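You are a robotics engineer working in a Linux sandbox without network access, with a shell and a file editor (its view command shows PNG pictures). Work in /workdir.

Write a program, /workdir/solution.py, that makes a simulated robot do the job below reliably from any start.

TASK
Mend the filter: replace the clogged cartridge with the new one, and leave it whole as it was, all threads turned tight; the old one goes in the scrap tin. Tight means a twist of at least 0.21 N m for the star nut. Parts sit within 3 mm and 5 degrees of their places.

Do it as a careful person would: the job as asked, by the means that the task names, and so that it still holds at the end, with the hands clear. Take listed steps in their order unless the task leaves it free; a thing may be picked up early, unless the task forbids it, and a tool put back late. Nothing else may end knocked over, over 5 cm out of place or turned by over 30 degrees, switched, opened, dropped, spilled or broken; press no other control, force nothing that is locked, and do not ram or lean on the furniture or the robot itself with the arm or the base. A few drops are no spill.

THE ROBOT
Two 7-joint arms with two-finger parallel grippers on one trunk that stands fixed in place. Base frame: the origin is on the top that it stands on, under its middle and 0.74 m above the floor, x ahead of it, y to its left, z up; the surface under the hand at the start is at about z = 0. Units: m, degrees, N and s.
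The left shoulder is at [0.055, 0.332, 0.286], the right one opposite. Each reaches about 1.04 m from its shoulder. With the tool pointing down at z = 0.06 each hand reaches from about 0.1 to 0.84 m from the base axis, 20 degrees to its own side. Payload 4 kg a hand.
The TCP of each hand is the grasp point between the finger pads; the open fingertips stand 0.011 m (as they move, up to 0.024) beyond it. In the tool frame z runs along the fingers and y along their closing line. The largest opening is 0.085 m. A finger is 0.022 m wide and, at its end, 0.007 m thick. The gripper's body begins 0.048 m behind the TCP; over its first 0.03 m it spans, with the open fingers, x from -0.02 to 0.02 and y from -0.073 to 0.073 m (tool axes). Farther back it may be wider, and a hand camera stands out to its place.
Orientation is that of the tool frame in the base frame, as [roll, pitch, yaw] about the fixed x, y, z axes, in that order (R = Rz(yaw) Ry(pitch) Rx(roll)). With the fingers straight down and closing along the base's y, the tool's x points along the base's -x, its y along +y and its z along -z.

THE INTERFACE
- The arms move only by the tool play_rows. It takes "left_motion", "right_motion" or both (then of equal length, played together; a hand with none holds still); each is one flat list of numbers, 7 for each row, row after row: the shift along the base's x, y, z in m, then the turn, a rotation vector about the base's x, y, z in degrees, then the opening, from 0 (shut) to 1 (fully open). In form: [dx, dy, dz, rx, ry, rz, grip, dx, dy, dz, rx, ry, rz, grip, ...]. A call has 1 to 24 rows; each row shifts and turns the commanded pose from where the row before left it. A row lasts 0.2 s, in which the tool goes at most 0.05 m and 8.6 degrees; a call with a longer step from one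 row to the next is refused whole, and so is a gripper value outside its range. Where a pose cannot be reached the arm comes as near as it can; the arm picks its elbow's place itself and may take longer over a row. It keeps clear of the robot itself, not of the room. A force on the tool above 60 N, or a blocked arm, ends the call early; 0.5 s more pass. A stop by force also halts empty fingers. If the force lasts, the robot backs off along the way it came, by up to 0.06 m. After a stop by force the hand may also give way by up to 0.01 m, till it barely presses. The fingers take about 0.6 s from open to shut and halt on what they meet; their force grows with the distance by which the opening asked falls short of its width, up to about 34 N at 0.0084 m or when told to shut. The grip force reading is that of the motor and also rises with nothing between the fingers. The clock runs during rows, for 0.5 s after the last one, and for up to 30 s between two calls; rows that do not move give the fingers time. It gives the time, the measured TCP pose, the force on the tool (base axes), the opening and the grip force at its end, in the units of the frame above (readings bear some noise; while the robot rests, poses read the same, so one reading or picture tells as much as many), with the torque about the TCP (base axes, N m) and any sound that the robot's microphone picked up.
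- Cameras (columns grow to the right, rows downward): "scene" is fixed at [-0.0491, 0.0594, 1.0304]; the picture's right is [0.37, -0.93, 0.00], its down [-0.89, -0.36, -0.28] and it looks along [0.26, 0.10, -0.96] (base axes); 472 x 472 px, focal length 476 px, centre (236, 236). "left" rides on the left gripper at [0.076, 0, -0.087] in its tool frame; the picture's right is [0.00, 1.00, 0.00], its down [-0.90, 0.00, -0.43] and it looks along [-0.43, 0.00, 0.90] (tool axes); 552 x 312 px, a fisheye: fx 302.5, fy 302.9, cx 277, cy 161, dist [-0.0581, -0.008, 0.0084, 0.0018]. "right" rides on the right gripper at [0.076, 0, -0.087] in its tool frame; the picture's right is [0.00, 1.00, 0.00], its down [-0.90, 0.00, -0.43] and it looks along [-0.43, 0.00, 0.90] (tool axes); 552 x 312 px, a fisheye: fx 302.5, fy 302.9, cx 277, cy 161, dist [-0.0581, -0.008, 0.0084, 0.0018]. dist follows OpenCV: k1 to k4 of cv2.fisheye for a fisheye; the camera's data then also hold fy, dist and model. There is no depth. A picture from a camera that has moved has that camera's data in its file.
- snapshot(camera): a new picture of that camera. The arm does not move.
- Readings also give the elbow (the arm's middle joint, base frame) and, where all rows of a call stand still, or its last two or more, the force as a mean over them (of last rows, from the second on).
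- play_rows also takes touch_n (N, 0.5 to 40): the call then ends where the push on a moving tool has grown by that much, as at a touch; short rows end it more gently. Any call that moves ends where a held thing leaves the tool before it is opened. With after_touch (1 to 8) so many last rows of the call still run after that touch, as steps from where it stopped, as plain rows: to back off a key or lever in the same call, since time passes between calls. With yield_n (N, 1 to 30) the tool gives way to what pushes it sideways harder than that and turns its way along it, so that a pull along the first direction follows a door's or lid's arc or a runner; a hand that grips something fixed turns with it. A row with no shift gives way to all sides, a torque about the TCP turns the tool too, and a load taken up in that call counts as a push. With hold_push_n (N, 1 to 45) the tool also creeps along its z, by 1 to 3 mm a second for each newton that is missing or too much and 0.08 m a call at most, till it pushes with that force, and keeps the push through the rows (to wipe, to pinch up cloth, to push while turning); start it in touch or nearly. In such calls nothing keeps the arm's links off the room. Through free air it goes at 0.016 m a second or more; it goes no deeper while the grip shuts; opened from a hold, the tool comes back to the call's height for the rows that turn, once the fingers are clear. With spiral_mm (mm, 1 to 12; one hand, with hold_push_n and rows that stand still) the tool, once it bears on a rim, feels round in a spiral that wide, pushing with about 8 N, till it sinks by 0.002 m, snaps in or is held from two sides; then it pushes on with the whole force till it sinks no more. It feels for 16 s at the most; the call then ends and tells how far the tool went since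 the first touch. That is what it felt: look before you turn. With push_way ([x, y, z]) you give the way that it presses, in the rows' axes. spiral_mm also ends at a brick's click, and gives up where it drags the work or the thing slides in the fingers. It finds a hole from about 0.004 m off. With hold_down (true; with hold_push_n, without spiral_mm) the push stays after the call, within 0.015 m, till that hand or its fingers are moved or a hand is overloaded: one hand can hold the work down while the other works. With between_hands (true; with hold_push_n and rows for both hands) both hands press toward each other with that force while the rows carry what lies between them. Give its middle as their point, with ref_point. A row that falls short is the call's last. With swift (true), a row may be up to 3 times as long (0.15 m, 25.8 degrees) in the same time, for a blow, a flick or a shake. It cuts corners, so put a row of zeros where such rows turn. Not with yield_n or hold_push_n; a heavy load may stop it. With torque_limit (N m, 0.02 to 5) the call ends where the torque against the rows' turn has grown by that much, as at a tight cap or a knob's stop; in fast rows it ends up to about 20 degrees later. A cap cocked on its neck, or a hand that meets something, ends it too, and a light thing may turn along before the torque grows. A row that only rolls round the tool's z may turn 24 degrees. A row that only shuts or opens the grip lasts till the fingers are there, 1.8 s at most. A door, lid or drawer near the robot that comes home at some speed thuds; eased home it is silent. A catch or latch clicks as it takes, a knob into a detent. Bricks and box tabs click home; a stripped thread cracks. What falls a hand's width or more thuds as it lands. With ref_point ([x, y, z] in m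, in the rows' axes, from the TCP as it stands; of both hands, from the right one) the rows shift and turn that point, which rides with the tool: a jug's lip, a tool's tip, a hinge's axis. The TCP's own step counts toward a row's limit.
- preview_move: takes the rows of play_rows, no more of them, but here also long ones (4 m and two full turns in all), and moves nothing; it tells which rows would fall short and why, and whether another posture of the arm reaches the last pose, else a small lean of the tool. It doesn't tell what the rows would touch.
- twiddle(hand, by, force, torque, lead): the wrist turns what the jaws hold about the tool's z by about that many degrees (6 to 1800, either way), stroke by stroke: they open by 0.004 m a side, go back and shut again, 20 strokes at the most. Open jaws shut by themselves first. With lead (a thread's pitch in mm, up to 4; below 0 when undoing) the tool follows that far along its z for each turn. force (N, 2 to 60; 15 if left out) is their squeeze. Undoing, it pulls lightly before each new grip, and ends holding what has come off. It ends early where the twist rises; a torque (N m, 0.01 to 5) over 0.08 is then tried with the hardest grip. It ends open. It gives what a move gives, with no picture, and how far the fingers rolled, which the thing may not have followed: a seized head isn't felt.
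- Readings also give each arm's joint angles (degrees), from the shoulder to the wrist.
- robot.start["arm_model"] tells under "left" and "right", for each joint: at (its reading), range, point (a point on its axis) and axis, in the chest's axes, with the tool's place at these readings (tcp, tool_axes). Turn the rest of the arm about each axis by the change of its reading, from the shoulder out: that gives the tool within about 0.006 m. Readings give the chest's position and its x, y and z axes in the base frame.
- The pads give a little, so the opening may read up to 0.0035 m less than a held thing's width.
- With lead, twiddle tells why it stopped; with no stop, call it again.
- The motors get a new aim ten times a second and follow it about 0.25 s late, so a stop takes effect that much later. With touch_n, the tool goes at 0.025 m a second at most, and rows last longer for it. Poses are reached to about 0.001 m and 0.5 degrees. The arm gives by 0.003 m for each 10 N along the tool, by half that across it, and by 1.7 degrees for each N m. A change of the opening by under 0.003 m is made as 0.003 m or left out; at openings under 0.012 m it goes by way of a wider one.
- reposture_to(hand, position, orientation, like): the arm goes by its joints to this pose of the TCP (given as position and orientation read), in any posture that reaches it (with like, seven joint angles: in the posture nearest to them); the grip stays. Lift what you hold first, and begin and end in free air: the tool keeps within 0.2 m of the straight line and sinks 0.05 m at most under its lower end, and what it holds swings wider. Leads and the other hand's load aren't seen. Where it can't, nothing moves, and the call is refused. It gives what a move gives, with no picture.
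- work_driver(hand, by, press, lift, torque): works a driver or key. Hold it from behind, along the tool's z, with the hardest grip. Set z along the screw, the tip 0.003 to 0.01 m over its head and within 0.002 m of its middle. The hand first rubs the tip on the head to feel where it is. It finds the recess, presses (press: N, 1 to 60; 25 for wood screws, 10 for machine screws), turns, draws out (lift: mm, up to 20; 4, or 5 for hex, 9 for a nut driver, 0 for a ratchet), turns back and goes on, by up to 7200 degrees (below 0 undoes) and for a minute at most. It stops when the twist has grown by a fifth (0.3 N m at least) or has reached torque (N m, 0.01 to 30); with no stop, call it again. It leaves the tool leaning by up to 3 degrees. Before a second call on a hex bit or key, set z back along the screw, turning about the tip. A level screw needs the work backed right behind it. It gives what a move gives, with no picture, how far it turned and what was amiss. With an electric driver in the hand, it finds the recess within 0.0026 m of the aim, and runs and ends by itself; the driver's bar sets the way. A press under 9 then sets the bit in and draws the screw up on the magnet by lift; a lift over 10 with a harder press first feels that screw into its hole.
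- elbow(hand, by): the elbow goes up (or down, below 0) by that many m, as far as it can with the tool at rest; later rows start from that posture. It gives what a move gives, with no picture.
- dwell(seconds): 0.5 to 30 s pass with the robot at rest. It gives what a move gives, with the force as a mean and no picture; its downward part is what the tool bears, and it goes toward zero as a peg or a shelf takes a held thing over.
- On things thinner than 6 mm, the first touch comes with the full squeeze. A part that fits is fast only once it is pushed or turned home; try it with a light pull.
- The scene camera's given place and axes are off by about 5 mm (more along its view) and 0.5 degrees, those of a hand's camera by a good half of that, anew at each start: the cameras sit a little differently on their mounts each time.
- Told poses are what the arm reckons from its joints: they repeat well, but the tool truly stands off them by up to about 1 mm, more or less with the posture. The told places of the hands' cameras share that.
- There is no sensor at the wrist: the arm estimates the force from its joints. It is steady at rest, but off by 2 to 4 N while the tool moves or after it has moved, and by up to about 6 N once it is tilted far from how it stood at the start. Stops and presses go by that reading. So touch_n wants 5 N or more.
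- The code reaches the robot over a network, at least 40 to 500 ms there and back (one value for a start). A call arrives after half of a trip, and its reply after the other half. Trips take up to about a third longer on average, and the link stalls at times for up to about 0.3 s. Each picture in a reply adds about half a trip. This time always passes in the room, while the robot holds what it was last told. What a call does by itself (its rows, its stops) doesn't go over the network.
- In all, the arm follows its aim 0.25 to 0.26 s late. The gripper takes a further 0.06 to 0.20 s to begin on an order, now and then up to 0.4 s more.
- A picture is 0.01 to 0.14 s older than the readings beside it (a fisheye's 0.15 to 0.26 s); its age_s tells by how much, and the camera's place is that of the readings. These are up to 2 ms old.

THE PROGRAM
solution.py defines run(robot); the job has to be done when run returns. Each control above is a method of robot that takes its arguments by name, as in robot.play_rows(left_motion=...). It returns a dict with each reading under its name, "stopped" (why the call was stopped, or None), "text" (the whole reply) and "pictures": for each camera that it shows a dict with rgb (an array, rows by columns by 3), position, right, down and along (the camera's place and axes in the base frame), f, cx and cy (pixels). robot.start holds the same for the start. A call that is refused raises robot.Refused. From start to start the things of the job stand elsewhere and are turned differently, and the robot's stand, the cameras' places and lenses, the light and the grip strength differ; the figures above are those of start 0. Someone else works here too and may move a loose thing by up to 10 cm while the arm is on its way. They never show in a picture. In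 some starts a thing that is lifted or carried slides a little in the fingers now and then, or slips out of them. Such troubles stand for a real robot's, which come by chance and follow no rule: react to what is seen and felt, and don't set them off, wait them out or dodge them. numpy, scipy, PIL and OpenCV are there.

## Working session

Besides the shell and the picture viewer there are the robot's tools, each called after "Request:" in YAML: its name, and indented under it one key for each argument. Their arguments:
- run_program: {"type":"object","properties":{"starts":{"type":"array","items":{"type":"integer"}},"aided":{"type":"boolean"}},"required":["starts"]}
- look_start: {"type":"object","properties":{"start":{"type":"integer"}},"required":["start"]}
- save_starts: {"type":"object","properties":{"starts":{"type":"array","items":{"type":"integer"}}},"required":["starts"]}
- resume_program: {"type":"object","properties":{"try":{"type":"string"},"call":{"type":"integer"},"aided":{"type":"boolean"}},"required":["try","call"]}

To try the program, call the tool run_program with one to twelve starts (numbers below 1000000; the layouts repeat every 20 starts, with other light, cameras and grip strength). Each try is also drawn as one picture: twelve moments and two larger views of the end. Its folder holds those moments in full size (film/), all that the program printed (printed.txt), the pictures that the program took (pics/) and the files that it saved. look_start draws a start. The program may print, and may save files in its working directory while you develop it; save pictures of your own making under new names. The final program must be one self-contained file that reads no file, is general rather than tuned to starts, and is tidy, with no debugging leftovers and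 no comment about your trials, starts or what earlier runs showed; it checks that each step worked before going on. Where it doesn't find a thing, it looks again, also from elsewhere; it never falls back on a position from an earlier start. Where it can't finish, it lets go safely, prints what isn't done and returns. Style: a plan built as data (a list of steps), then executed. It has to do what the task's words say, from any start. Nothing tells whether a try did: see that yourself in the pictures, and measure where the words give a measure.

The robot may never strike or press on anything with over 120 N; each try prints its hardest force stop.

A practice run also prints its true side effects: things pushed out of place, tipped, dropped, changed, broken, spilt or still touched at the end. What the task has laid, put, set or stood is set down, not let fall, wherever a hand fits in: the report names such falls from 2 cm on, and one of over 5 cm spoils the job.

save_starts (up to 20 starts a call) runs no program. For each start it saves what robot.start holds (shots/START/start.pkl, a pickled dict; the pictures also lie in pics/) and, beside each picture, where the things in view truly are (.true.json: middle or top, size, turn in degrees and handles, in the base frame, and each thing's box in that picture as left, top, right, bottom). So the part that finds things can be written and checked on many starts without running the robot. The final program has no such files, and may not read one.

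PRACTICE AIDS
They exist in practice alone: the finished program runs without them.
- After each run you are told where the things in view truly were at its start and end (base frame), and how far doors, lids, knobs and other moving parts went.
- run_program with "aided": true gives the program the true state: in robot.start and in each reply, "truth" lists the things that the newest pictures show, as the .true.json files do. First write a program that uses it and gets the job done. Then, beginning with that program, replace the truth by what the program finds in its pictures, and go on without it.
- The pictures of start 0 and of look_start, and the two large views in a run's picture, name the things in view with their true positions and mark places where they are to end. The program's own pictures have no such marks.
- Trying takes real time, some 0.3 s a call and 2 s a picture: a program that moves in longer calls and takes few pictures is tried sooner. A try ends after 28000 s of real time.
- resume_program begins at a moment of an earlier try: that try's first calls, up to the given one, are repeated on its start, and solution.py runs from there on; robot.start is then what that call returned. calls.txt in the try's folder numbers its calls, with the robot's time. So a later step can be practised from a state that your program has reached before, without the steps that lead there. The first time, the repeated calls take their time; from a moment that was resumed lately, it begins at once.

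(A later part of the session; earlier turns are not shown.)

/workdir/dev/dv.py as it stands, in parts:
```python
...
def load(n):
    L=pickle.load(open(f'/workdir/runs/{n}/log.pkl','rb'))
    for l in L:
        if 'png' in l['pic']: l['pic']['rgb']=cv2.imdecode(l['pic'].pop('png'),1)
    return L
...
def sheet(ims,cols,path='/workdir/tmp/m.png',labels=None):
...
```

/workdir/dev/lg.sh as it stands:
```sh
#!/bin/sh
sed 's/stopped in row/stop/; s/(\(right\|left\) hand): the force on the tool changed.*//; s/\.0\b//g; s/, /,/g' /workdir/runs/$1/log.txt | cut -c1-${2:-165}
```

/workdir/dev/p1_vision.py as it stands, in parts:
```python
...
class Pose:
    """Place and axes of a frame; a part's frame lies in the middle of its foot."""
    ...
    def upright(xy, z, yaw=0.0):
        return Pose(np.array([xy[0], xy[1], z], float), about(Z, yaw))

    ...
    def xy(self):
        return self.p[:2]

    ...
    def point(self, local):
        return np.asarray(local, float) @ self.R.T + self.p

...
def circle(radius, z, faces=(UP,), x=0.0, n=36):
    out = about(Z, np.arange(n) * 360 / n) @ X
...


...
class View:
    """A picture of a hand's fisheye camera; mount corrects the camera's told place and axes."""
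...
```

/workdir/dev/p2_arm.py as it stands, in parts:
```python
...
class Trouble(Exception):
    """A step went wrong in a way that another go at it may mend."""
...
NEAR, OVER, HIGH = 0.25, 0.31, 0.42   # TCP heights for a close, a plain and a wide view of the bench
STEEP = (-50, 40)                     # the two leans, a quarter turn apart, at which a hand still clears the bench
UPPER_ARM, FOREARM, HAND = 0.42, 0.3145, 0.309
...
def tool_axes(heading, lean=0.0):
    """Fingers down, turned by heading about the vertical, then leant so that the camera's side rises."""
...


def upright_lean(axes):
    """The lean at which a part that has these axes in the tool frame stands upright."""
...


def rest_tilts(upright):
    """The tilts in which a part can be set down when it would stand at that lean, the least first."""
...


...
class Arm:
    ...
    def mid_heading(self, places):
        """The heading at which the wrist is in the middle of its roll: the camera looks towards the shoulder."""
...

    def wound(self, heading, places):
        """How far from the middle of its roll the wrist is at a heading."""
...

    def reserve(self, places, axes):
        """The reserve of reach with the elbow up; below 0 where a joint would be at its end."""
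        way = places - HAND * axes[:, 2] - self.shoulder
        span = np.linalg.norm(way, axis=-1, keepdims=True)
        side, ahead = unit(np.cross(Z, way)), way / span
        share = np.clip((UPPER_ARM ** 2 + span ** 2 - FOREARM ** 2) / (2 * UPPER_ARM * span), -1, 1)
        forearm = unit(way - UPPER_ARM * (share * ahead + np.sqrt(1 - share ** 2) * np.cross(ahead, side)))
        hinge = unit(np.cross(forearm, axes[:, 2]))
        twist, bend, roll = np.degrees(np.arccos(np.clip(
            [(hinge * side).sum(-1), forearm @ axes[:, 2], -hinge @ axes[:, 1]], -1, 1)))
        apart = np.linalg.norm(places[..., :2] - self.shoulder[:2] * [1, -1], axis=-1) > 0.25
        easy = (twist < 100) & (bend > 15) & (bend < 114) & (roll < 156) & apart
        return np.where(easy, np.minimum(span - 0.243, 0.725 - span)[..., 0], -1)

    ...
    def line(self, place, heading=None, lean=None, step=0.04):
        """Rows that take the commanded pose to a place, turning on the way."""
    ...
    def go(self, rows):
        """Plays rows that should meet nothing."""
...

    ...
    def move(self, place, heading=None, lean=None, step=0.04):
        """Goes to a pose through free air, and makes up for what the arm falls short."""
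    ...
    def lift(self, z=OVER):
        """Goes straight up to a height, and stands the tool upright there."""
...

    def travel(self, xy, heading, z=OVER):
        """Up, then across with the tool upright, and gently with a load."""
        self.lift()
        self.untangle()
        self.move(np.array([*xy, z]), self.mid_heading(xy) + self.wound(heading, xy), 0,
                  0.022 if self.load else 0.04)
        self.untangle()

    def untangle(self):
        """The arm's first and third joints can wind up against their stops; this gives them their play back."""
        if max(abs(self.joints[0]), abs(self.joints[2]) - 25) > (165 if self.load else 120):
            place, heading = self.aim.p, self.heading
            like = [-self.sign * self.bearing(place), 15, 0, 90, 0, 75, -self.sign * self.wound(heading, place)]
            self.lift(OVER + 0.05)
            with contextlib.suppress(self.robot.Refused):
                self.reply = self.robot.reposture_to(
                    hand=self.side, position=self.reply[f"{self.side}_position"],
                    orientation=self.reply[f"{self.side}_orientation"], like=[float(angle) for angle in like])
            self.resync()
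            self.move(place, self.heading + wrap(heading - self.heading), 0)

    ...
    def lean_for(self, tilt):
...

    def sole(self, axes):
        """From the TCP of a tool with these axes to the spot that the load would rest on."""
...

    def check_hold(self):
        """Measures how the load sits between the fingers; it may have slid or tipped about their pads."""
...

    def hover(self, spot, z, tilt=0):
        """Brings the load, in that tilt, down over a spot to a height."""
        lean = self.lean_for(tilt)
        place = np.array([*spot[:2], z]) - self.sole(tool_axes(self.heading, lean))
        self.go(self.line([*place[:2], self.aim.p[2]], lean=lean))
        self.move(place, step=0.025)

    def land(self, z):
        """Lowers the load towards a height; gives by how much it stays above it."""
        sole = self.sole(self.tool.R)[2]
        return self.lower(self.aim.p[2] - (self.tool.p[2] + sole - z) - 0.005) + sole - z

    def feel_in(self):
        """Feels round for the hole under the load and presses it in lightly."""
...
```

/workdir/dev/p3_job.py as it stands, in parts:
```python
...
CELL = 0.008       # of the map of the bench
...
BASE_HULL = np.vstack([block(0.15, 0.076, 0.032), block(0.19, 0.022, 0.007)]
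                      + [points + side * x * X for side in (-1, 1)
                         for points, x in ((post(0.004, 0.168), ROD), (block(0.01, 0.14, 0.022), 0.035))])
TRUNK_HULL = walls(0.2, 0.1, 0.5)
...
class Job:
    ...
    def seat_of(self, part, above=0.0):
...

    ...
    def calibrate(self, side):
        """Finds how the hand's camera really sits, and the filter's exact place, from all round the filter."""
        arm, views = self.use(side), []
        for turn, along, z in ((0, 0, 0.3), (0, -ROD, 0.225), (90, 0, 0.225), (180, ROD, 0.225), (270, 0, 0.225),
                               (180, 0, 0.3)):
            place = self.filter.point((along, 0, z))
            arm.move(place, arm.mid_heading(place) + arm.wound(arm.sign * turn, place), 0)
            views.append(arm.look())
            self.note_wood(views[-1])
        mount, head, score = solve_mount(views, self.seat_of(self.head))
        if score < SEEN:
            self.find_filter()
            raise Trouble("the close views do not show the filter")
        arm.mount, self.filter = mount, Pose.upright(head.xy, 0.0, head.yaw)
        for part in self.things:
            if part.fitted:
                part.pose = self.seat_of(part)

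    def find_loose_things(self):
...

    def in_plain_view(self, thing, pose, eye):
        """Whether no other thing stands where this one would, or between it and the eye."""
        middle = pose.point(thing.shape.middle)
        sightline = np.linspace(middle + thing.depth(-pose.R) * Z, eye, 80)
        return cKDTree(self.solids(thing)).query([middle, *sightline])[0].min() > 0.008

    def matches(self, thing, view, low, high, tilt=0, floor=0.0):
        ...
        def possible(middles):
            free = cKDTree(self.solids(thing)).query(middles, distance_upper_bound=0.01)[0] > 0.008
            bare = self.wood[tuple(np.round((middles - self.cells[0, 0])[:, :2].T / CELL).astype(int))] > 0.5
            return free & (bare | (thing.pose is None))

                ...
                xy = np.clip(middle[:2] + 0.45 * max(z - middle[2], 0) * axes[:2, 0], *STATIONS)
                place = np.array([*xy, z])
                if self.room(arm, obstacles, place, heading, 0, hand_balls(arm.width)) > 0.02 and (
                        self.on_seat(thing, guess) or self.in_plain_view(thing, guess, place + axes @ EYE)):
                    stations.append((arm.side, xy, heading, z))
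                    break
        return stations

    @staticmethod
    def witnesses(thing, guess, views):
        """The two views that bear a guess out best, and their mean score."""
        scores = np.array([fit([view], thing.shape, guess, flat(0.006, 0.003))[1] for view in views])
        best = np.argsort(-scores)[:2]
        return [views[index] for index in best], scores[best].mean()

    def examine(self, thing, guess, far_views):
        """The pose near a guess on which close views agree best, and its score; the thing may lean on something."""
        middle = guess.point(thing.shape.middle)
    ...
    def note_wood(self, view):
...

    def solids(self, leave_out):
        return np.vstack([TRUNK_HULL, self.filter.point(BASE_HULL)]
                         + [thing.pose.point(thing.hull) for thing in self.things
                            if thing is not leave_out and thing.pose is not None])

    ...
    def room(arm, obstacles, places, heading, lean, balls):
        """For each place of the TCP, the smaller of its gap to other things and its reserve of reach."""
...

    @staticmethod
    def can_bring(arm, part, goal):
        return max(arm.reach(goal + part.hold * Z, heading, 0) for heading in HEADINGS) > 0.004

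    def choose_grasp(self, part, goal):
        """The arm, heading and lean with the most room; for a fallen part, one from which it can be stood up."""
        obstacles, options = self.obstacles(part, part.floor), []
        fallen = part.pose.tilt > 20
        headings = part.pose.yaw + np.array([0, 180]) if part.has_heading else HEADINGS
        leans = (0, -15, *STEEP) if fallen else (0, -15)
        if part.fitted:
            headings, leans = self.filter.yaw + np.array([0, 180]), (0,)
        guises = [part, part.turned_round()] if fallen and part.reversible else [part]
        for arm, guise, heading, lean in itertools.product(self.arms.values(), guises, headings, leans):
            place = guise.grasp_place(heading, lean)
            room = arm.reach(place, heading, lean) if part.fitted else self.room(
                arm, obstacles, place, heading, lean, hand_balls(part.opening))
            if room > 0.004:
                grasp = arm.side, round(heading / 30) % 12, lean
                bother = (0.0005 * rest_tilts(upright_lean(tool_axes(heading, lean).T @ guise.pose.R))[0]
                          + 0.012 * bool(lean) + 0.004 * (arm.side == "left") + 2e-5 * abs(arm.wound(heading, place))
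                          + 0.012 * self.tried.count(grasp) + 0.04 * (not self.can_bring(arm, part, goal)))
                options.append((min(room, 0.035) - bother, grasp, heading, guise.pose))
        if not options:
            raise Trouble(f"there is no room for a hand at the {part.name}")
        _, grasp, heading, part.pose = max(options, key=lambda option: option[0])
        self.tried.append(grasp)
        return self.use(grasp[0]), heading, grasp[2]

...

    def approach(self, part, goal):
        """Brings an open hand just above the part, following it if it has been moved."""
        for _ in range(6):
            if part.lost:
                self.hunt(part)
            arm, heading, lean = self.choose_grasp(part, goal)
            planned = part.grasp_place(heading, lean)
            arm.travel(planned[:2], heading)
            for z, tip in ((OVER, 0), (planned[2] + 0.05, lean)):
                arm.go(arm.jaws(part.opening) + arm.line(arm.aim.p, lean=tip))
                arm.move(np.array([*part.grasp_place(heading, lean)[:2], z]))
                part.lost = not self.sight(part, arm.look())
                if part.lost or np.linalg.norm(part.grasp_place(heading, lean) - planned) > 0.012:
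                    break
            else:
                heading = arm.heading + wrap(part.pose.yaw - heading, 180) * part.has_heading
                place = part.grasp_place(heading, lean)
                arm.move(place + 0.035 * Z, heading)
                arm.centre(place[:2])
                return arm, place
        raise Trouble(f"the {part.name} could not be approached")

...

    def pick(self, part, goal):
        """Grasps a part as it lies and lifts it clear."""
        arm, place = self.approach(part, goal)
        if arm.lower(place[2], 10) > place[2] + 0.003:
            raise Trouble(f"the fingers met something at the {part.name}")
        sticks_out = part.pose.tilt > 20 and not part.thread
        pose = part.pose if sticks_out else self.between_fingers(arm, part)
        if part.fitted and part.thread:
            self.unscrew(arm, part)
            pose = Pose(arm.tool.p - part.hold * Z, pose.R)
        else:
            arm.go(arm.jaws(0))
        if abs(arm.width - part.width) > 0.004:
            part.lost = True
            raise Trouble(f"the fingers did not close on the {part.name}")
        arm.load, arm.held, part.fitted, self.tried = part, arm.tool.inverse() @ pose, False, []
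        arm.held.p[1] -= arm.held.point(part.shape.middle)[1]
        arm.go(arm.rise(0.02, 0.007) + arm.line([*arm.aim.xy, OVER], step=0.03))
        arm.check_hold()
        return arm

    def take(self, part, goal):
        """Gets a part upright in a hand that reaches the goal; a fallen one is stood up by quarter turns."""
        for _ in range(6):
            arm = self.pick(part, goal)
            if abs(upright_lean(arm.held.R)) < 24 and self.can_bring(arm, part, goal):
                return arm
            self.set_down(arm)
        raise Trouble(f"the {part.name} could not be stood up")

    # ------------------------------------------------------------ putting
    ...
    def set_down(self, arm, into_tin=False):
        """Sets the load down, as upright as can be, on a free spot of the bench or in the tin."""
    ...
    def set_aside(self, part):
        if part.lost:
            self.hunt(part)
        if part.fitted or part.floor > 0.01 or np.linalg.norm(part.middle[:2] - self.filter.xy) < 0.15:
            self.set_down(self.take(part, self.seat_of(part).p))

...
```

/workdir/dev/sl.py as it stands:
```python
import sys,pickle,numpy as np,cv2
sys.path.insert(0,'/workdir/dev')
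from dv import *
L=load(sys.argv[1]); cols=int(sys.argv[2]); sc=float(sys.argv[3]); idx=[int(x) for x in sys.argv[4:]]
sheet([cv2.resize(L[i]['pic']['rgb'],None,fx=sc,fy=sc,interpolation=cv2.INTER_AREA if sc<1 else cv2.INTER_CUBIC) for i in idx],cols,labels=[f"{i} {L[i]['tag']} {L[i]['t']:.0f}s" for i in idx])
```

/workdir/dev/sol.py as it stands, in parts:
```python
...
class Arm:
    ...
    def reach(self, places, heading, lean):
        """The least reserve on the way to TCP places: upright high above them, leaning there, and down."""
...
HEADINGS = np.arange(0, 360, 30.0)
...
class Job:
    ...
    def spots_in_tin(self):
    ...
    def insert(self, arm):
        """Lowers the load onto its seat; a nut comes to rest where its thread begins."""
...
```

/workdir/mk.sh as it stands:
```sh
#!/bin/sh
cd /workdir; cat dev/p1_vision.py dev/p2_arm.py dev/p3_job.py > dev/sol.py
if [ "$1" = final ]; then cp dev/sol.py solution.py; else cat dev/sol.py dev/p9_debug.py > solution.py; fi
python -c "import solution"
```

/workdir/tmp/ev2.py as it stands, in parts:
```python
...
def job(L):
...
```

```bash
cd /workdir; dev/lg.sh 025_start74 190 | awk '/pick \[.clogged/{f=1} f' | head -120
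```

```text
pick ['clogged cartridge'] #188 466s
  grasp right 270 0
  sight[40] clogged c 1 [0.98] 0.98 [309,-51,86] err [-1,-1,-1] tilt 0/0
  sight[41] clogged c 1 [0.97] 0.97 [309,-50,86] err [-1,0,-1] tilt 0/0
  between[42] [0.89] err [-1,0,-1] tilt 0/0
  hold[43] [0.88,0.9,0.91] [0,-0,102] lean 0 err [-1,1,-0] tilt 0/0 [3,18,-60,94,16,77,24]
set_down ['right'] #201 483s
  release [495,5,0] (np.float64(210),0)
  hold[44] [0.78,0.8,0.91] [-5,-0,104] lean 2 err [-2,-0,-2] tilt 2/2 [22,38,-35,58,21,90,-21]
  sight[44] right sta 1 [0.84] 0.84 [444,78,9] err [-1,-1,0] tilt 0/0
  sight[44] left star 1 [0.88] 0.88 [345,130,9] err [-2,-1,0] tilt 0/0
  sight[44] head 1 [0.82] 0.82 [418,179,18] err [-3,-2,-1] tilt 0/0 yaw 0.5
  sight[44] sleeve 1 [0.99] 0.99 [244,103,55] err [-2,-2,0] tilt 0/0
  sight[44] new cartr 0 [0.06] 0.26 [317,-227,48] err [2,1,-1] tilt 0/0
  sight[44] scrap tin 1 [0.84] 0.84 [251,262,20] tilt ?/0
  land 0.5 [20,47,-32,83,28,56,-29]
  sight[45] clogged c 0 [0.04] 0.47 [494,4,48] err [51,-66,28] tilt 90/0
hunt ['clogged cartridge'] #210 500s
  examine[52] [443,66,48] 0.55 [435,58,20] err [-8,-12,-0] tilt 90/90
   #247 608s reposture_to None None None [240,139.9,419.6] [47,-7,1,92,-0,95,134]
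  examine[60] [413,104,48] 0.24 [414,102,48] err [-29,32,28] tilt 90/0
  examine[70] [434,57,20] 0.57 [442,69,24] err [-1,-1,4] tilt 90/79
pick ['clogged cartridge'] #302 741s
  grasp left 57 40
  sight[71] clogged c 1 [0.82] 0.82 [444,75,24] err [1,5,4] tilt 90/79
  sight[72] clogged c 1 [0.67] 0.67 [444,75,24] err [1,5,4] tilt 90/79
  hold[73] [0.64,0.64,0.81] [60,-1,84] lean -48 err [-0,0,-1] tilt 88/88 [21,32,28,79,-46,99,130]
set_down ['left'] #319 783s
  release [445,280,0] (np.float64(240),0)
  hold[74] [0.94,0.99,1.02] [61,-1,86] lean -48 err [-1,1,-3] tilt 48/48 [64,28,86,95,-28,84,-35]
  sight[74] right sta 0 [0.12] 0.52 [444,78,9] err [34,-22,0] tilt 0/0
  sight[74] left star 0 [0.1] 0.52 [345,130,9] err [-2,-1,0] tilt 0/0
  sight[74] head 0 [0.19] 0.25 [418,179,18] err [-3,-2,-1] tilt 0/0 yaw 0.5
  sight[74] sleeve 0 [0.28] 0.39 [244,103,55] err [-2,-2,0] tilt 0/0
  sight[74] new cartr 0 [0] 0.22 [317,-227,48] err [2,1,-1] tilt 0/0
  sight[74] scrap tin 1 [0.86] 0.86 [254,271,20] err [2,2,0] tilt 0/0 yaw 0.2
  land 3.6 [-2,54,28,88,-45,93,-12]
  sight[75] clogged c 1 [1.01] 1.01 [446,282,48] err [-1,1,-1] tilt 0/0
pick ['clogged cartridge'] #331 810s
  grasp left 180 0
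  sight[76] clogged c 1 [0.99] 0.99 [446,283,48] err [-1,2,-1] tilt 0/0
  sight[77] clogged c 1 [0.98] 0.98 [447,283,48] err [-0,2,-1] tilt 0/0
  between[78] [0.97] err [0,2,-1] tilt 0/0
  hold[79] [0.83,0.89,0.89] [-2,-0,105] lean 0 err [-1,2,-2] tilt 0/0 [20,12,16,93,-3,76,-4]
set_down ['left'] #345 830s
  release [445,280,0] (np.float64(180),0)
  hold[80] [0.9,0.9,0.9] [-1,-0,105] lean 0 err [-1,2,-2] tilt 0/0 [20,11,16,93,-3,76,-4]
  sight[80] right sta 1 [0.05] 0.82 [410,102,9] err [-0,2,0] tilt 0/0
  sight[80] left star 1 [0.82] 0.82 [346,132,9] err [-1,1,0] tilt 0/0
  sight[80] head 1 [0.82] 0.82 [420,182,18] err [-1,1,-1] tilt 0/0 yaw 0.2
  sight[80] sleeve 1 [0.84] 0.84 [246,106,55] err [-0,1,0] tilt 0/0
  sight[80] new cartr 0 [0.37] 0.37 [317,-227,48] err [2,1,-1] tilt 0/0
  sight[80] scrap tin 0 [0.32] 0.32 [254,271,20] err [2,2,0] tilt 0/0 yaw 0.2
  release [495,55,0] (np.float64(150),0)
  hold[81] [0.89,0.9,0.91] [-2,0,105] lean 0 err [-1,2,-3] tilt 1/0 [36,29,6,68,-3,83,0]
  sight[81] right sta 0 [0.06] 0.45 [410,102,9] err [-0,2,0] tilt 0/0
  sight[81] left star 0 [0.03] 0.45 [346,132,9] err [-1,1,0] tilt 0/0
  sight[81] head 1 [0.54] 0.54 [420,182,18] err [-1,1,-1] tilt 0/0 yaw 0.5
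  sight[81] sleeve 0 [0.31] 0.4 [246,106,55] err [-0,1,0] tilt 0/0
  sight[81] new cartr 1 [0.72] 0.72 [316,-227,48] err [1,1,-1] tilt 0/0
  sight[81] scrap tin 0 [0.29] 0.35 [254,271,20] err [2,2,0] tilt 0/0 yaw 0.2
  land 3.1 [35,40,4,89,-3,51,1]
  sight[82] clogged c 1 [0.93] 0.93 [491,58,48] err [0,2,-1] tilt 0/0
pick ['clogged cartridge'] #357 852s
  grasp right 210 0
  sight[83] clogged c 1 [1.02] 1.02 [490,56,48] err [-1,-0,-1] tilt 0/0
  sight[84] clogged c 1 [0.94] 0.95 [490,57,48] err [-1,1,-1] tilt 0/0
  between[85] [0.92] err [-0,1,-1] tilt 0/0
  hold[86] [0.81,0.85,0.86] [1,-0,102] lean 0 err [-0,1,1] tilt 1/0 [34,40,-21,50,13,92,-19]
set_down ['right'] #372 876s
  release [495,30,0] (np.float64(210),0)
  hold[87] [0.83,0.84,0.85] [-0,-0,102] lean 0 err [-1,0,0] tilt 1/0 [30,38,-21,54,13,90,-17]
  sight[87] right sta 1 [0.87] 0.87 [409,99,9] err [-1,-1,0] tilt 0/0
  sight[87] left star 1 [0.89] 0.89 [345,129,9] err [-2,-2,0] tilt 0/0
  sight[87] head 1 [0.82] 0.82 [419,179,18] err [-2,-2,-1] tilt 0/0 yaw 0.5
  sight[87] sleeve 1 [1] 1 [244,103,55] err [-2,-2,0] tilt 0/0
  sight[87] new cartr 0 [0.05] 0.34 [316,-227,48] err [1,1,-1] tilt 0/0
  sight[87] scrap tin 1 [0.8] 0.81 [252,262,20] tilt ?/0
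  land 5.4 [29,47,-19,77,16,58,-21]
  sight[88] clogged c 1 [0.99] 0.99 [492,28,48] err [-1,-0,-1] tilt 0/0
pick ['clogged cartridge'] #381 892s
  grasp right 210 0
  sight[89] clogged c 1 [0.98] 0.98 [492,28,48] err [-1,-0,-1] tilt 0/0
  sight[90] clogged c 1 [0.94] 0.95 [492,28,48] err [-1,0,-1] tilt 0/0
  between[91] [0.93] err [-1,0,-1] tilt 0/0
  hold[92] [0.82,0.85,0.86] [1,-0,102] lean 0 err [-0,1,-0] tilt 0/0 [30,38,-20,55,12,89,-17]
set_down ['right'] #395 910s
  release [495,30,0] (np.float64(210),0)
  hold[93] [0.83,0.87,0.88] [0,-0,102] lean -0 err [-1,1,0] tilt 0/0 [31,38,-20,54,12,90,-17]
  sight[93] right sta 1 [0.86] 0.86 [409,99,9] err [-1,-1,0] tilt 0/0
  sight[93] left star 1 [0.9] 0.9 [345,129,9] err [-2,-2,0] tilt 0/0
  sight[93] head 1 [0.83] 0.83 [419,179,18] err [-2,-2,-1] tilt 0/0 yaw 0.7
  sight[93] sleeve 1 [1] 1 [245,103,55] err [-1,-2,0] tilt 0/0
  sight[93] new cartr 0 [0.04] 0.24 [316,-227,48] err [1,1,-1] tilt 0/0
  sight[93] scrap tin 1 [0.8] 0.8 [252,262,20] tilt ?/0
  land 5 [29,47,-19,77,16,58,-21]
  sight[94] clogged c 1 [0.99] 0.99 [494,29,48] err [-1,0,-1] tilt 0/0
pick ['clogged cartridge'] #404 926s
  grasp right 210 0
  sight[95] clogged c 1 [0.99] 0.99 [494,29,48] err [-1,0,-1] tilt 0/0
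  sight[96] clogged c 1 [0.95] 0.96 [494,30,48] err [-1,1,-1] tilt 0/0
  between[97] [0.91] err [-1,1,-1] tilt 0/0
   #418 945s r {} [494.4,29.3,188.5] F [-1.4,-2.1,-1.6] Tz -0.1 w 0 stop 6 (right hand): the held thing left the tool; the commanded pose is now the measured one 
TROUBLE #418 945s the clogged cartridge slipped out of the fingers
free_hands [] #418 945s
hunt ['clogged cartridge'] #420 948s
  examine[104] [491,33,48] 0.95 [491,33,48] err [-1,2,-1] tilt 0/0
pick ['clogged cartridge'] #445 1008s
  grasp right 210 0
  sight[105] clogged c 1 [0.97] 0.97 [490,31,48] err [-2,-0,-1] tilt 0/0
  sight[106] clogged c 1 [0.93] 0.93 [490,31,48] err [-2,0,-1] tilt 0/0
  between[107] [0.94] err [-1,1,-1] tilt 0/0
  hold[108] [0.83,0.89,0.9] [-1,-0,104] lean 0 err [-2,-0,-2] tilt 0/0 [31,37,-20,55,12,90,-17]
set_down ['right'] #463 1045s
  release [495,30,0] (np.float64(210),0)
  hold[109] [0.91,0.91,0.91] [-1,-1,104] lean 0 err [-2,-0,-3] tilt 0/0 [31,38,-20,54,12,90,-17]
  sight[109] right sta 1 [0.87] 0.87 [409,99,9] err [-1,-1,0] tilt 0/0
  sight[109] left star 1 [0.89] 0.89 [345,129,9] err [-2,-2,0] tilt 0/0
  sight[109] head 1 [0.82] 0.82 [419,180,18] err [-2,-1,-1] tilt 0/0 yaw 0.5
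  sight[109] sleeve 1 [0.99] 0.99 [245,103,55] err [-1,-2,0] tilt 0/0
```

```bash
cd /workdir; ls shots | head -30 | tr '\n' ' '; cat > tmp/a.py <<'E'
import sys,json,glob; sys.path.insert(0,'/workdir/dev'); sys.path.insert(0,'/workdir/tmp')
from ev2 import *
J=Job(R)
for s in range(20):
    T={}
    for f in glob.glob(f'/workdir/shots/{s}/**/*.true.json',recursive=True):
        d=json.load(open(f)); d=d if isinstance(d,list) else d.get('things',d)
        for t in d: T[t['name']]=t
    t=T.get('scrap tin') or T.get('flt scrap'); c=t and (t.get('centre') or t.get('top'))
    if not t: print(s,list(T)); continue
    J.tin.pose=Pose.upright(c,0,t['yaw']); sp,_=J.spots_in_tin(); out=[]
    for a in J.arms.values():
        r=np.max([a.reach(sp+0.102*Z,h,0) for h in HEADINGS],0); out.append('%s d%.2f ok %d%% mid %.3f'%(a.side,np.linalg.norm(c[:2]-a.shoulder[:2]),100*(r>0.004).mean(),r[len(r)//2]))
    print(s,'tin',c[:2],'filter',T.get('filter head',{}).get('centre',[0,0])[:2],'new',T.get('new cartridge',{}).get('centre',[0,0])[:2],out)
E
python tmp/a.py; for s in 71 75 77 76; do dev/lg.sh 025_start$s 190 | awk '/pick \[.clogged/{f=1} /pick \[.new/{f=0} f' | grep -v sight; done
```

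```text
0 1 10 11 12 13 14 15 16 17 18 19 2 3 4 5 6 7 8 9 0 tin [0.232, 0.348] filter [0.31, 0.05] new [0.204, -0.147] ['right d0.70 ok 0% mid -1.000', 'left d0.17 ok 2% mid -0.027']
1 tin [0.287, 0.247] filter [0.36, 0.0] new [0.236, -0.272] ['right d0.62 ok 37% mid -1.000', 'left d0.24 ok 93% mid 0.031']
2 tin [0.27, 0.265] filter [0.36, 0.0] new [0.23, -0.132] ['right d0.63 ok 0% mid -1.000', 'left d0.22 ok 68% mid 0.012']
3 tin [0.209, 0.218] filter [0.31, -0.1] new [0.205, -0.194] ['right d0.57 ok 0% mid -1.000', 'left d0.19 ok 13% mid -0.016']
4 tin [0.261, 0.27] filter [0.36, -0.05] new [0.453, 0.032] ['right d0.63 ok 2% mid -1.000', 'left d0.21 ok 51% mid 0.003']
5 tin [0.29, 0.448] filter [0.36, 0.1] new [0.37, -0.118] ['right d0.81 ok 0% mid -0.152', 'left d0.26 ok 100% mid 0.046']
6 tin [0.344, 0.192] filter [0.36, 0.0] new [0.357, -0.335] ['right d0.59 ok 100% mid 0.044', 'left d0.32 ok 100% mid 0.098']
7 tin [0.312, 0.308] filter [0.31, 0.05] new [0.444, -0.251] ['right d0.69 ok 0% mid -1.000', 'left d0.25 ok 100% mid 0.041']
8 tin [0.473, 0.244] filter [0.36, -0.1] new [0.224, -0.165] ['right d0.71 ok 0% mid -1.000', 'left d0.42 ok 100% mid 0.188']
9 tin [0.297, 0.388] filter [0.36, 0.05] new [0.297, -0.189] ['right d0.76 ok 0% mid -1.000', 'left d0.24 ok 100% mid 0.033']
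10 tin [0.304, 0.224] filter [0.36, -0.1] new [0.377, -0.256] ['right d0.61 ok 73% mid 0.034', 'left d0.27 ok 100% mid 0.053']
11 tin [0.228, 0.16] filter [0.36, -0.1] new [0.234, -0.242] ['right d0.52 ok 37% mid -1.000', 'left d0.24 ok 88% mid 0.029']
12 tin [0.227, 0.355] filter [0.31, 0.1] new [0.209, 0.073] ['right d0.71 ok 0% mid -1.000', 'left d0.17 ok 0% mid -0.031']
13 tin [0.424, 0.18] filter [0.31, -0.15] new [0.402, -0.244] ['right d0.63 ok 66% mid 0.015', 'left d0.39 ok 100% mid 0.171']
14 tin [0.252, 0.269] filter [0.31, -0.05] new [0.315, -0.228] ['right d0.63 ok 0% mid -1.000', 'left d0.20 ok 33% mid -0.004']
15 tin [0.269, 0.126] filter [0.31, -0.05] new [0.472, -0.251] ['right d0.50 ok 97% mid 0.123', 'left d0.29 ok 100% mid 0.076']
16 tin [0.466, 0.311] filter [0.36, 0.0] new [0.261, -0.103] ['right d0.76 ok 0% mid -0.104', 'left d0.41 ok 100% mid 0.183']
17 tin [0.237, 0.188] filter [0.31, -0.05] new [0.264, -0.21] ['right d0.55 ok 22% mid -1.000', 'left d0.23 ok 68% mid 0.018']
18 tin [0.389, 0.405] filter [0.36, 0.05] new [0.343, -0.089] ['right d0.81 ok 0% mid -0.146', 'left d0.34 ok 100% mid 0.118']
19 tin [0.402, 0.414] filter [0.36, 0.1] new [0.253, -0.224] ['right d0.82 ok 0% mid -0.159', 'left d0.35 ok 100% mid 0.132']
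pick ['clogged cartridge'] #192 462s
  grasp left 90 0
  between[42] [0.92] err [-0,1,-1] tilt 0/0
  hold[43] [0.93,0.93,0.95] [0,-0,102] lean 0 err [0,0,-0] tilt 0/0 [66,30,21,66,-11,85,43]
set_down ['left'] #207 488s
  release [230,154,4] (np.float64(150),0)
  hold[44] [0.95,0.96,0.98] [1,-1,102] lean 0 err [1,1,-1] tilt 0/0 [78,-10,27,114,4,75,-22]
  land 4.4 [68,14,26,140,-14,28,-0]
pick ['clogged cartridge'] #190 483s
  grasp right 270 0
  between[42] [0.89] err [-1,1,-1] tilt 0/0
  hold[43] [0.9,0.91,0.92] [-0,0,102] lean 0 err [-1,0,-0] tilt 0/0 [-4,26,-77,94,25,81,15]
set_down ['right'] #204 503s
  release [272,121,4] (np.float64(240),0)
  hold[44] [0.87,0.9,0.91] [-1,0,102] lean 0 err [-1,0,-0] tilt 0/0 [36,36,-56,70,29,88,-27]
  land 4.8 [37,48,-48,91,40,59,-37]
pick ['clogged cartridge'] #195 472s
  grasp left 90 0
  between[42] [0.89] err [-0,1,-1] tilt 0/0
  hold[43] [0.94,0.95,0.96] [0,-0,103] lean -0 err [-0,1,1] tilt 0/0 [79,22,34,82,-12,80,44]
set_down ['left'] #211 496s
  release [247,168,4] (np.float64(150),0)
  hold[44] [0.96,0.98,0.99] [0,-1,103] lean -0 err [-0,1,-0] tilt 0/0 [85,-11,37,114,7,75,-21]
  land 4.9 [73,16,39,139,-20,30,12]
pick ['clogged cartridge'] #239 632s
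  grasp left 90 0
  between[55] [0.91] err [0,0,-1] tilt 0/0
  hold[56] [0.94,0.95,0.96] [0,-1,103] lean 0 err [1,1,-1] tilt 0/0 [57,19,13,83,-4,79,47]
set_down ['left'] #256 663s
  release [467,314,4] (np.float64(180),0)
  hold[57] [0.89,0.9,0.9] [1,0,103] lean 0 err [1,0,-0] tilt 0/0 [32,16,39,90,-10,78,8]
  land 4.6 [25,31,32,112,-23,44,20]
```

```bash
cd /workdir; for s in 40 43 52 42 44 49; do echo == $s; dev/lg.sh 017_start$s 150 | awk '/(take|pick) \[.clogged/{f=1} /(take|pick) \[.new/{f=0} f' | grep -v 'sight\|between'; done; grep -n -A14 'def reserve\|def reach' dev/v1_p2.py; grep -n -A8 'def can_bring\|def scrap\|def spots_in_tin' dev/v1_p3.py
```

```text
== 40
take ['clogged cartridge'] #177 435s
  grasp left 90 -15
TROUBLE #185 447s the left arm fell short of its aim
free_hands [] #185 447s
take ['clogged cartridge'] #186 450s
  grasp left 90 -15
   #188 457s reposture_to None None None [311.1,51.1,359.5] [57,8,11,88,-2,84,2]
   #197 468s l {'touch_n': 10} [310.1,48,140] F [-1,1.3,2.6] Tz 0.11 w 0.0704  
  hold[45] [0.75,0.78,0.76] [23.1,0.2,99.6] lean -15.4 err [0.3,1.9,0.3] tilt 0/0.1
set_down ['left'] #201 473s
  release [229,345,4] 180
  hold[46] [0.83,0.84,0.85] [24.2,-0.8,99.6] lean -15.4 err [-0.5,1.2,-0.2] tilt 15/15.4
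   #206 483s l {'touch_n': 8} [232.1,342.9,106.2] F [-2.7,0.2,3.8] Tz 0.08 w 0.04 stop 7 
  land 4.8
== 43
take ['clogged cartridge'] #176 449s
  grasp right 270 0
   #187 464s r {'touch_n': 10} [309.9,-99.7,139.7] F [-1.5,1.2,-0.6] Tz 0.08 w 0.0699  
  hold[43] [0.7,0.73,0.74] [0.7,0.2,101.8] lean -0.3 err [-1,0.1,0.2] tilt 0/0.1
set_down ['right'] #191 469s
  release [211,219,4] 270
  hold[44] [0.76,0.8,0.8] [0.5,0.1,101.8] lean -0.3 err [-0.8,-0.1,0.4] tilt 0/0.2
   #196 479s r {'touch_n': 8} [210.9,218.5,105.7] F [-0.6,1.1,3.2] Tz 0.14 w 0.04 stop 7 
  land 4.9
== 52
take ['clogged cartridge'] #177 458s
  grasp left 90 -15
   #189 479s l {'touch_n': 10} [311.8,97.2,176.9] F [0.7,0.2,1.4] Tz -0.05 w 0.0703  
TROUBLE #189 479s the fingers met something at the clogged cartridge
free_hands [] #189 479s
take ['clogged cartridge'] #190 482s
  grasp left 90 -15
   #192 489s reposture_to None None None [309.5,94.6,360] [46,4,3,92,0,83,0]
   #201 501s l {'touch_n': 10} [310.6,97.4,139] F [0.8,1.3,1.9] Tz 0.07 w 0.0703  
  hold[45] [0.69,0.75,0.76] [21.6,-1.3,101.2] lean -15.1 err [2.5,3.1,-1.6] tilt 0/0.2
set_down ['left'] #205 506s
  release [228,347,4] 180
  hold[46] [0.82,0.83,0.83] [22.5,-0.7,101.2] lean -15.1 err [-0.3,1.6,-2.9] tilt 15/14.9
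   #210 517s l {'touch_n': 8} [232.4,346.8,105.4] F [1.6,0.4,1.7] Tz -0.07 w 0.0399 stop 7 
  land 2.9
== 42
take ['clogged cartridge'] #182 507s
  grasp right 271 0
   #191 521s r {'touch_n': 10} [359.7,-1.4,139.2] F [1.8,-0.9,-0.2] Tz 0 w 0.07  
  hold[43] [0.67,0.74,0.74] [-0.2,0.2,104.4] lean -0.3 err [-0,-2.3,-1.8] tilt 0/0.1
set_down ['right'] #195 526s
  release [259,247,4] 240
  hold[44] [0.78,0.8,0.81] [-0.7,0.7,104.4] lean -0.3 err [-1.5,-2.9,-2.5] tilt 0/0.3
   #200 538s r {'touch_n': 8} [258.3,248,105.8] F [0.4,0,1.8] Tz -0.12 w 0.04 stop 6 
  land 2.4
== 44
take ['clogged cartridge'] #184 436s
  grasp right 270 0
   #193 447s r {'touch_n': 10} [360.8,-50.4,139.2] F [0.1,0.3,0.4] Tz -0.06 w 0.07  
  hold[44] [0.74,0.76,0.76] [0.1,0.9,101.5] lean 0.1 err [0.8,-0.4,0.4] tilt 0/0
set_down ['right'] #197 451s
  release [273,247,4] 270
  hold[45] [0.69,0.73,0.76] [-0.5,0.6,101.5] lean 0.1 err [0.9,-0.1,-0.2] tilt 0/0
   #202 460s r {'touch_n': 8} [270.8,247.8,105.5] F [-0.7,0.3,-1.6] Tz 0 w 0.04 stop 6 
  land 5
== 49
take ['clogged cartridge'] #179 442s
  grasp left 90 0
   #190 460s l {'touch_n': 10} [359.1,51.2,140.9] F [-0.9,-1.3,-0.9] Tz 0.05 w 0.0705  
  hold[43] [0.73,0.74,0.74] [-0.3,0.4,103.1] lean -0.1 err [-0.5,2,0.1] tilt 0/0.1
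set_down ['left'] #194 464s
  release [292,398,4] 210
TROUBLE #195 466s the left arm refused a move: it found no way there; nothing moved
free_hands [] #195 466s
set_down ['left'] #195 466s
  release [420,230,0] 150
TROUBLE #196 468s the left arm refused a move: it found no way there; nothing moved
free_hands [] #196 468s
set_down ['left'] #196 468s
  release [420,230,0] 150
TROUBLE #197 470s the left arm refused a move: it found no way there; nothing moved
free_hands [] #197 470s
set_down ['left'] #197 470s
  release [420,230,0] 150
TROUBLE #198 471s the left arm refused a move: it found no way there; nothing moved
END 198 calls 471 s; cpu 16 elbow y,z 0.562 0.5079 q1 175.2
77:    def reach(self, places, heading, lean):
78-        """The reserve of reach at TCP places and high above them; below 0 where the arm cannot go."""
79-        low = np.linalg.norm(places - 0.309 * tool_axes(heading, lean)[:, 2] - self.shoulder, axis=-1)
80-        high = np.linalg.norm(places * [1, 1, 0] + (TRAVEL + 0.309) * Z - self.shoulder, axis=-1)
81-        reserve = np.minimum(low - 0.243, 0.725 - np.maximum(low, high))
82-        return np.where(abs(self.wound(heading, places)) < 156, reserve, -1)
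83-
84-    def look(self):
85-        return View(self.robot.snapshot(camera=self.side)["pictures"][self.side], self.mount)
86-
87-    def call(self, control, **arguments):
88-        """Runs a control and tells whether it was stopped."""
89-        try:
90-            self.reply, self.stowed = control(**arguments), False
91-        except self.robot.Refused as refusal:
344:    def spots_in_tin(self):
345-        spots = self.tin.pose.point(np.mgrid[-0.04:0.041:0.01, -0.02:0.021:0.01, 0:1].reshape(3, -1).T)
346-        spots[:, 2] = TIN_FLOOR
347-        return spots, 0.05 * np.linalg.norm(spots - self.tin.pose.p, axis=1)
348-
349-    def spots_on_bench(self):
350-        """Spots and what each costs: near the filter is good, near a shoulder is not."""
351-        spots = np.mgrid[0.22:0.5:0.025, -0.42:0.42:0.025, 0:1].reshape(3, -1).T
352-        spots = spots[np.linalg.norm(spots - self.tin.pose.p, axis=1) > 0.1]
--
450:    def scrap(self, part):
451-        self.set_down(self.take(part, self.tin.pose.p), into_tin=True)
452-
453-    def fit_part(self, part):
454-        arm = self.take(part, self.seat_of(part).p)
455-        self.insert(arm)
456-        if part.thread:
457-            self.run_down(arm, part)
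458-        arm.go(arm.rise(0.04, 0.015))
```

```bash
cd /workdir; sed -n '200,211p' runs/025_start74/calls.txt | cut -c1-330; python dev/sl.py 025_start74 2 1.0 43 44 45 49
```

```text
200 482.6 s play_rows
201 482.8 s snapshot
202 486.9 s play_rows
203 487.1 s snapshot
204 490.1 s play_rows
205 492.6 s play_rows
206 494.7 s play_rows
207 496.5 s play_rows
208 498.0 s play_rows
209 500.1 s play_rows
210 500.4 s snapshot
211 504.3 s play_rows
```

View /workdir/tmp/m.png

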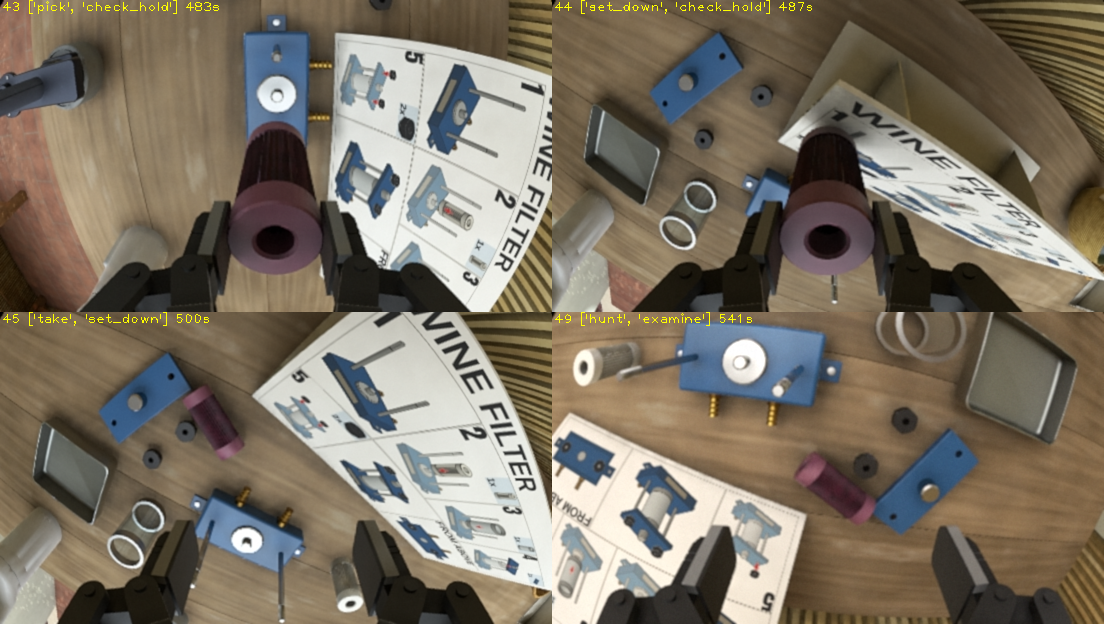

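```bash
cd /workdir; cat > dev/ed.py <<'E'
def sub(path, pairs):
    s=open(path).read()
    for a,b in pairs:
        assert s.count(a)==1,(path,a[:70],s.count(a))
        s=s.replace(a,b)
    open(path,'w').write(s)
def between(path,first,last,new):
    s=open(path).read(); a=s.index(first); b=s.index(last,a); open(path,'w').write(s[:a]+new+s[b:])
E
python - <<'E'
import sys; sys.path.insert(0,'dev')
from ed import *
sub('dev/p2_arm.py',[
('axis=-1) > 0.25','axis=-1) > 0.18'),
('''STEEP = (-50, 40) ''','''LANE = 0.35      # x along which loads are carried, since tall things may stand farther back
STEEP = (-50, 40) '''),
])
between('dev/p2_arm.py','    def travel(','    def untangle(','''    def travel(self, xy, heading, z=OVER):
        """Up, then across with the tool upright; a load goes gently and keeps to the lane."""
        self.lift()
        self.untangle()
        corners = [(LANE, y) for x, y in (self.aim.xy, xy) if x > LANE + 0.03]
        detour = self.load and abs(xy[1] - self.aim.p[1]) > 0.03
        for stop in [*corners, xy] if detour else [xy]:
            self.move(np.array([*stop, z]), self.mid_heading(stop) + self.wound(heading, xy), 0,
                      0.022 if self.load else 0.04)
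            self.untangle()

''')
between('dev/p2_arm.py','    def hover(','    def land(','''    def hover(self, spot, z, tilt=0):
        """Brings the load, in that tilt, down over a spot to a height, and makes up for a slide on the way."""
        for _ in range(3):
            lean = self.lean_for(tilt)
            axes = tool_axes(self.heading, lean)
            place = np.array([*spot[:2], z]) - self.sole(axes)
            self.go(self.line([*place[:2], max(place[2], self.aim.p[2])], lean=lean))
            self.move(place, step=0.025)
            self.check_hold()
            if np.linalg.norm(place + self.sole(axes) - [*spot[:2], z]) < 0.002 and abs(self.lean_for(tilt) - lean) < 2:
                return

''')
between('dev/p3_job.py','    def solids(','    @staticmethod\n    def room(','''    def solids(self, *leave_out):
        return np.vstack([TRUNK_HULL, self.filter.point(BASE_HULL)]
                         + [thing.pose.point(thing.hull) for thing in self.things
                            if thing not in leave_out and thing.pose is not None])

    def heights(self):
        """Whatever hides the bench is taken to rise steeply; behind the lane, a large thing may also lean back."""
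        small, large = (cv2.morphologyEx(np.uint8(self.wood < 0.5), cv2.MORPH_OPEN, np.ones((size, size), np.uint8))
                        for size in (3, 7))
        behind = np.maximum.accumulate(large * (self.cells[..., 0] > LANE))
        return 2.75 * CELL * np.maximum(cv2.distanceTransform(small, cv2.DIST_L2, 5), np.cumsum(behind, 0))

    def obstacles(self, leave_out, floor=0.0):
        """Points on all that rises above a floor, known or not."""
        heights = self.heights()
        lowest = cv2.erode(heights, np.ones((3, 3), np.uint8))
        contours = [self.cells[(heights > z) & (lowest <= z)] + z * Z for z in np.arange(0.01, 0.3, 0.01)]
        points = np.vstack([*contours, self.solids(leave_out)])
        return cKDTree(points[points[:, 2] > floor + 0.003])

''')
sub('dev/p3_job.py',[
('''    def can_bring(arm, part, goal):
        return max(arm.reach(goal + part.hold * Z, heading, 0) for heading in HEADINGS) > 0.004

    def choose_grasp(self, part, goal):''','''    def can_bring(arm, part, goals, lean):
        return any(arm.reach(goals + part.hold * Z, heading, lean).max() > 0.012 for heading in HEADINGS)

    def choose_grasp(self, part, goals):'''),
('''        if part.fitted:
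            headings, leans = self.filter.yaw + np.array([0, 180]), (0,)
''','''        if part.fitted:
            headings, leans = self.filter.yaw + np.array([0, 180]), leans if part is self.old else (0,)
'''),
('''                bother = (0.0005 * rest_tilts(upright_lean(tool_axes(heading, lean).T @ guise.pose.R))[0]
                          + 0.012 * bool(lean) + 0.004 * (arm.side == "left") + 2e-5 * abs(arm.wound(heading, place))
                          + 0.012 * self.tried.count(grasp) + 0.04 * (not self.can_bring(arm, part, goal)))
''','''                upright = upright_lean(tool_axes(heading, lean).T @ guise.pose.R)
                bother = (0.0005 * rest_tilts(upright)[0] + 0.04 * (not self.can_bring(arm, part, goals, upright))
                          + 0.012 * bool(lean) + 0.004 * (arm.side == "left") + 2e-5 * abs(arm.wound(heading, place))
                          + 0.012 * self.tried.count(grasp))
'''),
('def approach(self, part, goal):','def approach(self, part, goals):'),
('self.choose_grasp(part, goal)','self.choose_grasp(part, goals)'),
('def pick(self, part, goal):','def pick(self, part, goals):'),
('self.approach(part, goal)','self.approach(part, goals)'),
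('''    def take(self, part, goal):
        """Gets a part upright in a hand that reaches the goal; a fallen one is stood up by quarter turns."""
        for _ in range(6):
            arm = self.pick(part, goal)
            if abs(upright_lean(arm.held.R)) < 24 and self.can_bring(arm, part, goal):
                return arm
            self.set_down(arm)
        raise Trouble(f"the {part.name} could not be stood up")
''','''    def take(self, part, goals):
        """Gets a part upright in a hand that reaches one of the goals; a fallen one is stood up by quarter turns."""
        for _ in range(6):
            arm = self.pick(part, goals)
            lean = upright_lean(arm.held.R)
            if abs(lean) < 24 and self.can_bring(arm, part, goals, lean):
                return arm
            self.set_down(arm)
        raise Trouble(f"no hand got a useful hold of the {part.name}")
'''),
('self.set_down(self.take(part, self.seat_of(part).p))','self.set_down(self.take(part, self.seat_of(part).p[None]))'),
('self.take(part, self.tin.pose.p)','self.take(part, self.spots_in_tin()[0])'),
('arm = self.take(part, self.seat_of(part).p)\n','arm = self.take(part, self.seat_of(part).p[None])\n'),
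('''        return cKDTree(self.solids(thing)).query([middle, *sightline])[0].min() > 0.008
''','''        return self.rivals(thing).query([middle, *sightline])[0].min() > 0.008
'''),
('''    def in_plain_view(''','''    def rivals(self, thing):
        """Points on the things that could hide this one or pass for it; a nut is too small, but for the other nut."""
        return cKDTree(self.solids(*[thing] if thing.thread else [thing, *self.nuts]))

    def in_plain_view('''),
('cKDTree(self.solids(thing)).query(middles,','self.rivals(thing).query(middles,'),
])
E
./mk.sh; cat > tmp/ev10.py <<'E'
import sys; sys.path.insert(0,'/workdir/dev'); sys.path.insert(0,'/workdir/tmp')
from ev2 import *
ims=[];lab=[]
for n in sys.argv[1:]:
    L=load(n); J=job(L)
    for l in L[9:16]: J.note_wood(View(l['pic'],l['mount']))
    H=np.minimum(J.heights(),0.3); im=np.dstack([H/0.3*255,(J.wood>0.5)*110,(J.wood>0.5)*60]).astype(np.uint8); im=np.ascontiguousarray(cv2.resize(im,None,fx=2,fy=2,interpolation=0))
    px=lambda p:(int((p[1]+0.64)/0.004),int(p[0]/0.004))
    for q in J.solids()[::3]: cv2.circle(im,px(q),0,(0,255,255),-1)
    t=[t for l in L[:9] for t in l['truth'] if 'leaflet' in t['name']][0]; P=Pose.upright(t['centre'],0,t['yaw']); s=np.array(t['size'])/2
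    cv2.polylines(im,[np.array([px(P.point([a*s[0],b*s[1],0])) for a,b in((1,1),(1,-1),(-1,-1),(-1,1))])],True,(255,255,255),1)
    ims.append(im[::-1,::-1]); lab.append(n[-2:])
    out=[]
    for a in J.arms.values(): out.append((a.side,[J.can_bring(a,J.old,J.spots_in_tin()[0],k) for k in(0,-15)]))
    print(n,t['size'],out)
sheet(ims,4,labels=lab)
E
python tmp/ev10.py 025_start74 025_start71 025_start73 025_start75 025_start76 025_start78 017_start40 017_start43 017_start52 017_start44 017_start45 017_start48
```

```text
025_start74 [0.42, 0.193, 0.265] [('right', [True, True]), ('left', [True, True])]
025_start71 [0.42, 0.193, 0.265] [('right', [True, True]), ('left', [True, True])]
025_start73 [0.42, 0.193, 0.265] [('right', [True, True]), ('left', [True, True])]
025_start75 [0.42, 0.193, 0.265] [('right', [True, True]), ('left', [True, True])]
025_start76 [0.42, 0.193, 0.265] [('right', [False, False]), ('left', [True, True])]
025_start78 [0.42, 0.193, 0.265] [('right', [False, False]), ('left', [True, True])]
017_start40 [0.42, 0.193, 0.265] [('right', [False, False]), ('left', [False, True])]
017_start43 [0.42, 0.193, 0.265] [('right', [True, True]), ('left', [True, True])]
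017_start52 [0.42, 0.193, 0.265] [('right', [False, False]), ('left', [False, True])]
017_start44 [0.42, 0.193, 0.265] [('right', [True, True]), ('left', [True, True])]
017_start45 [0.42, 0.193, 0.265] [('right', [False, False]), ('left', [True, True])]
017_start48 [0.42, 0.193, 0.265] [('right', [False, False]), ('left', [True, True])]
```

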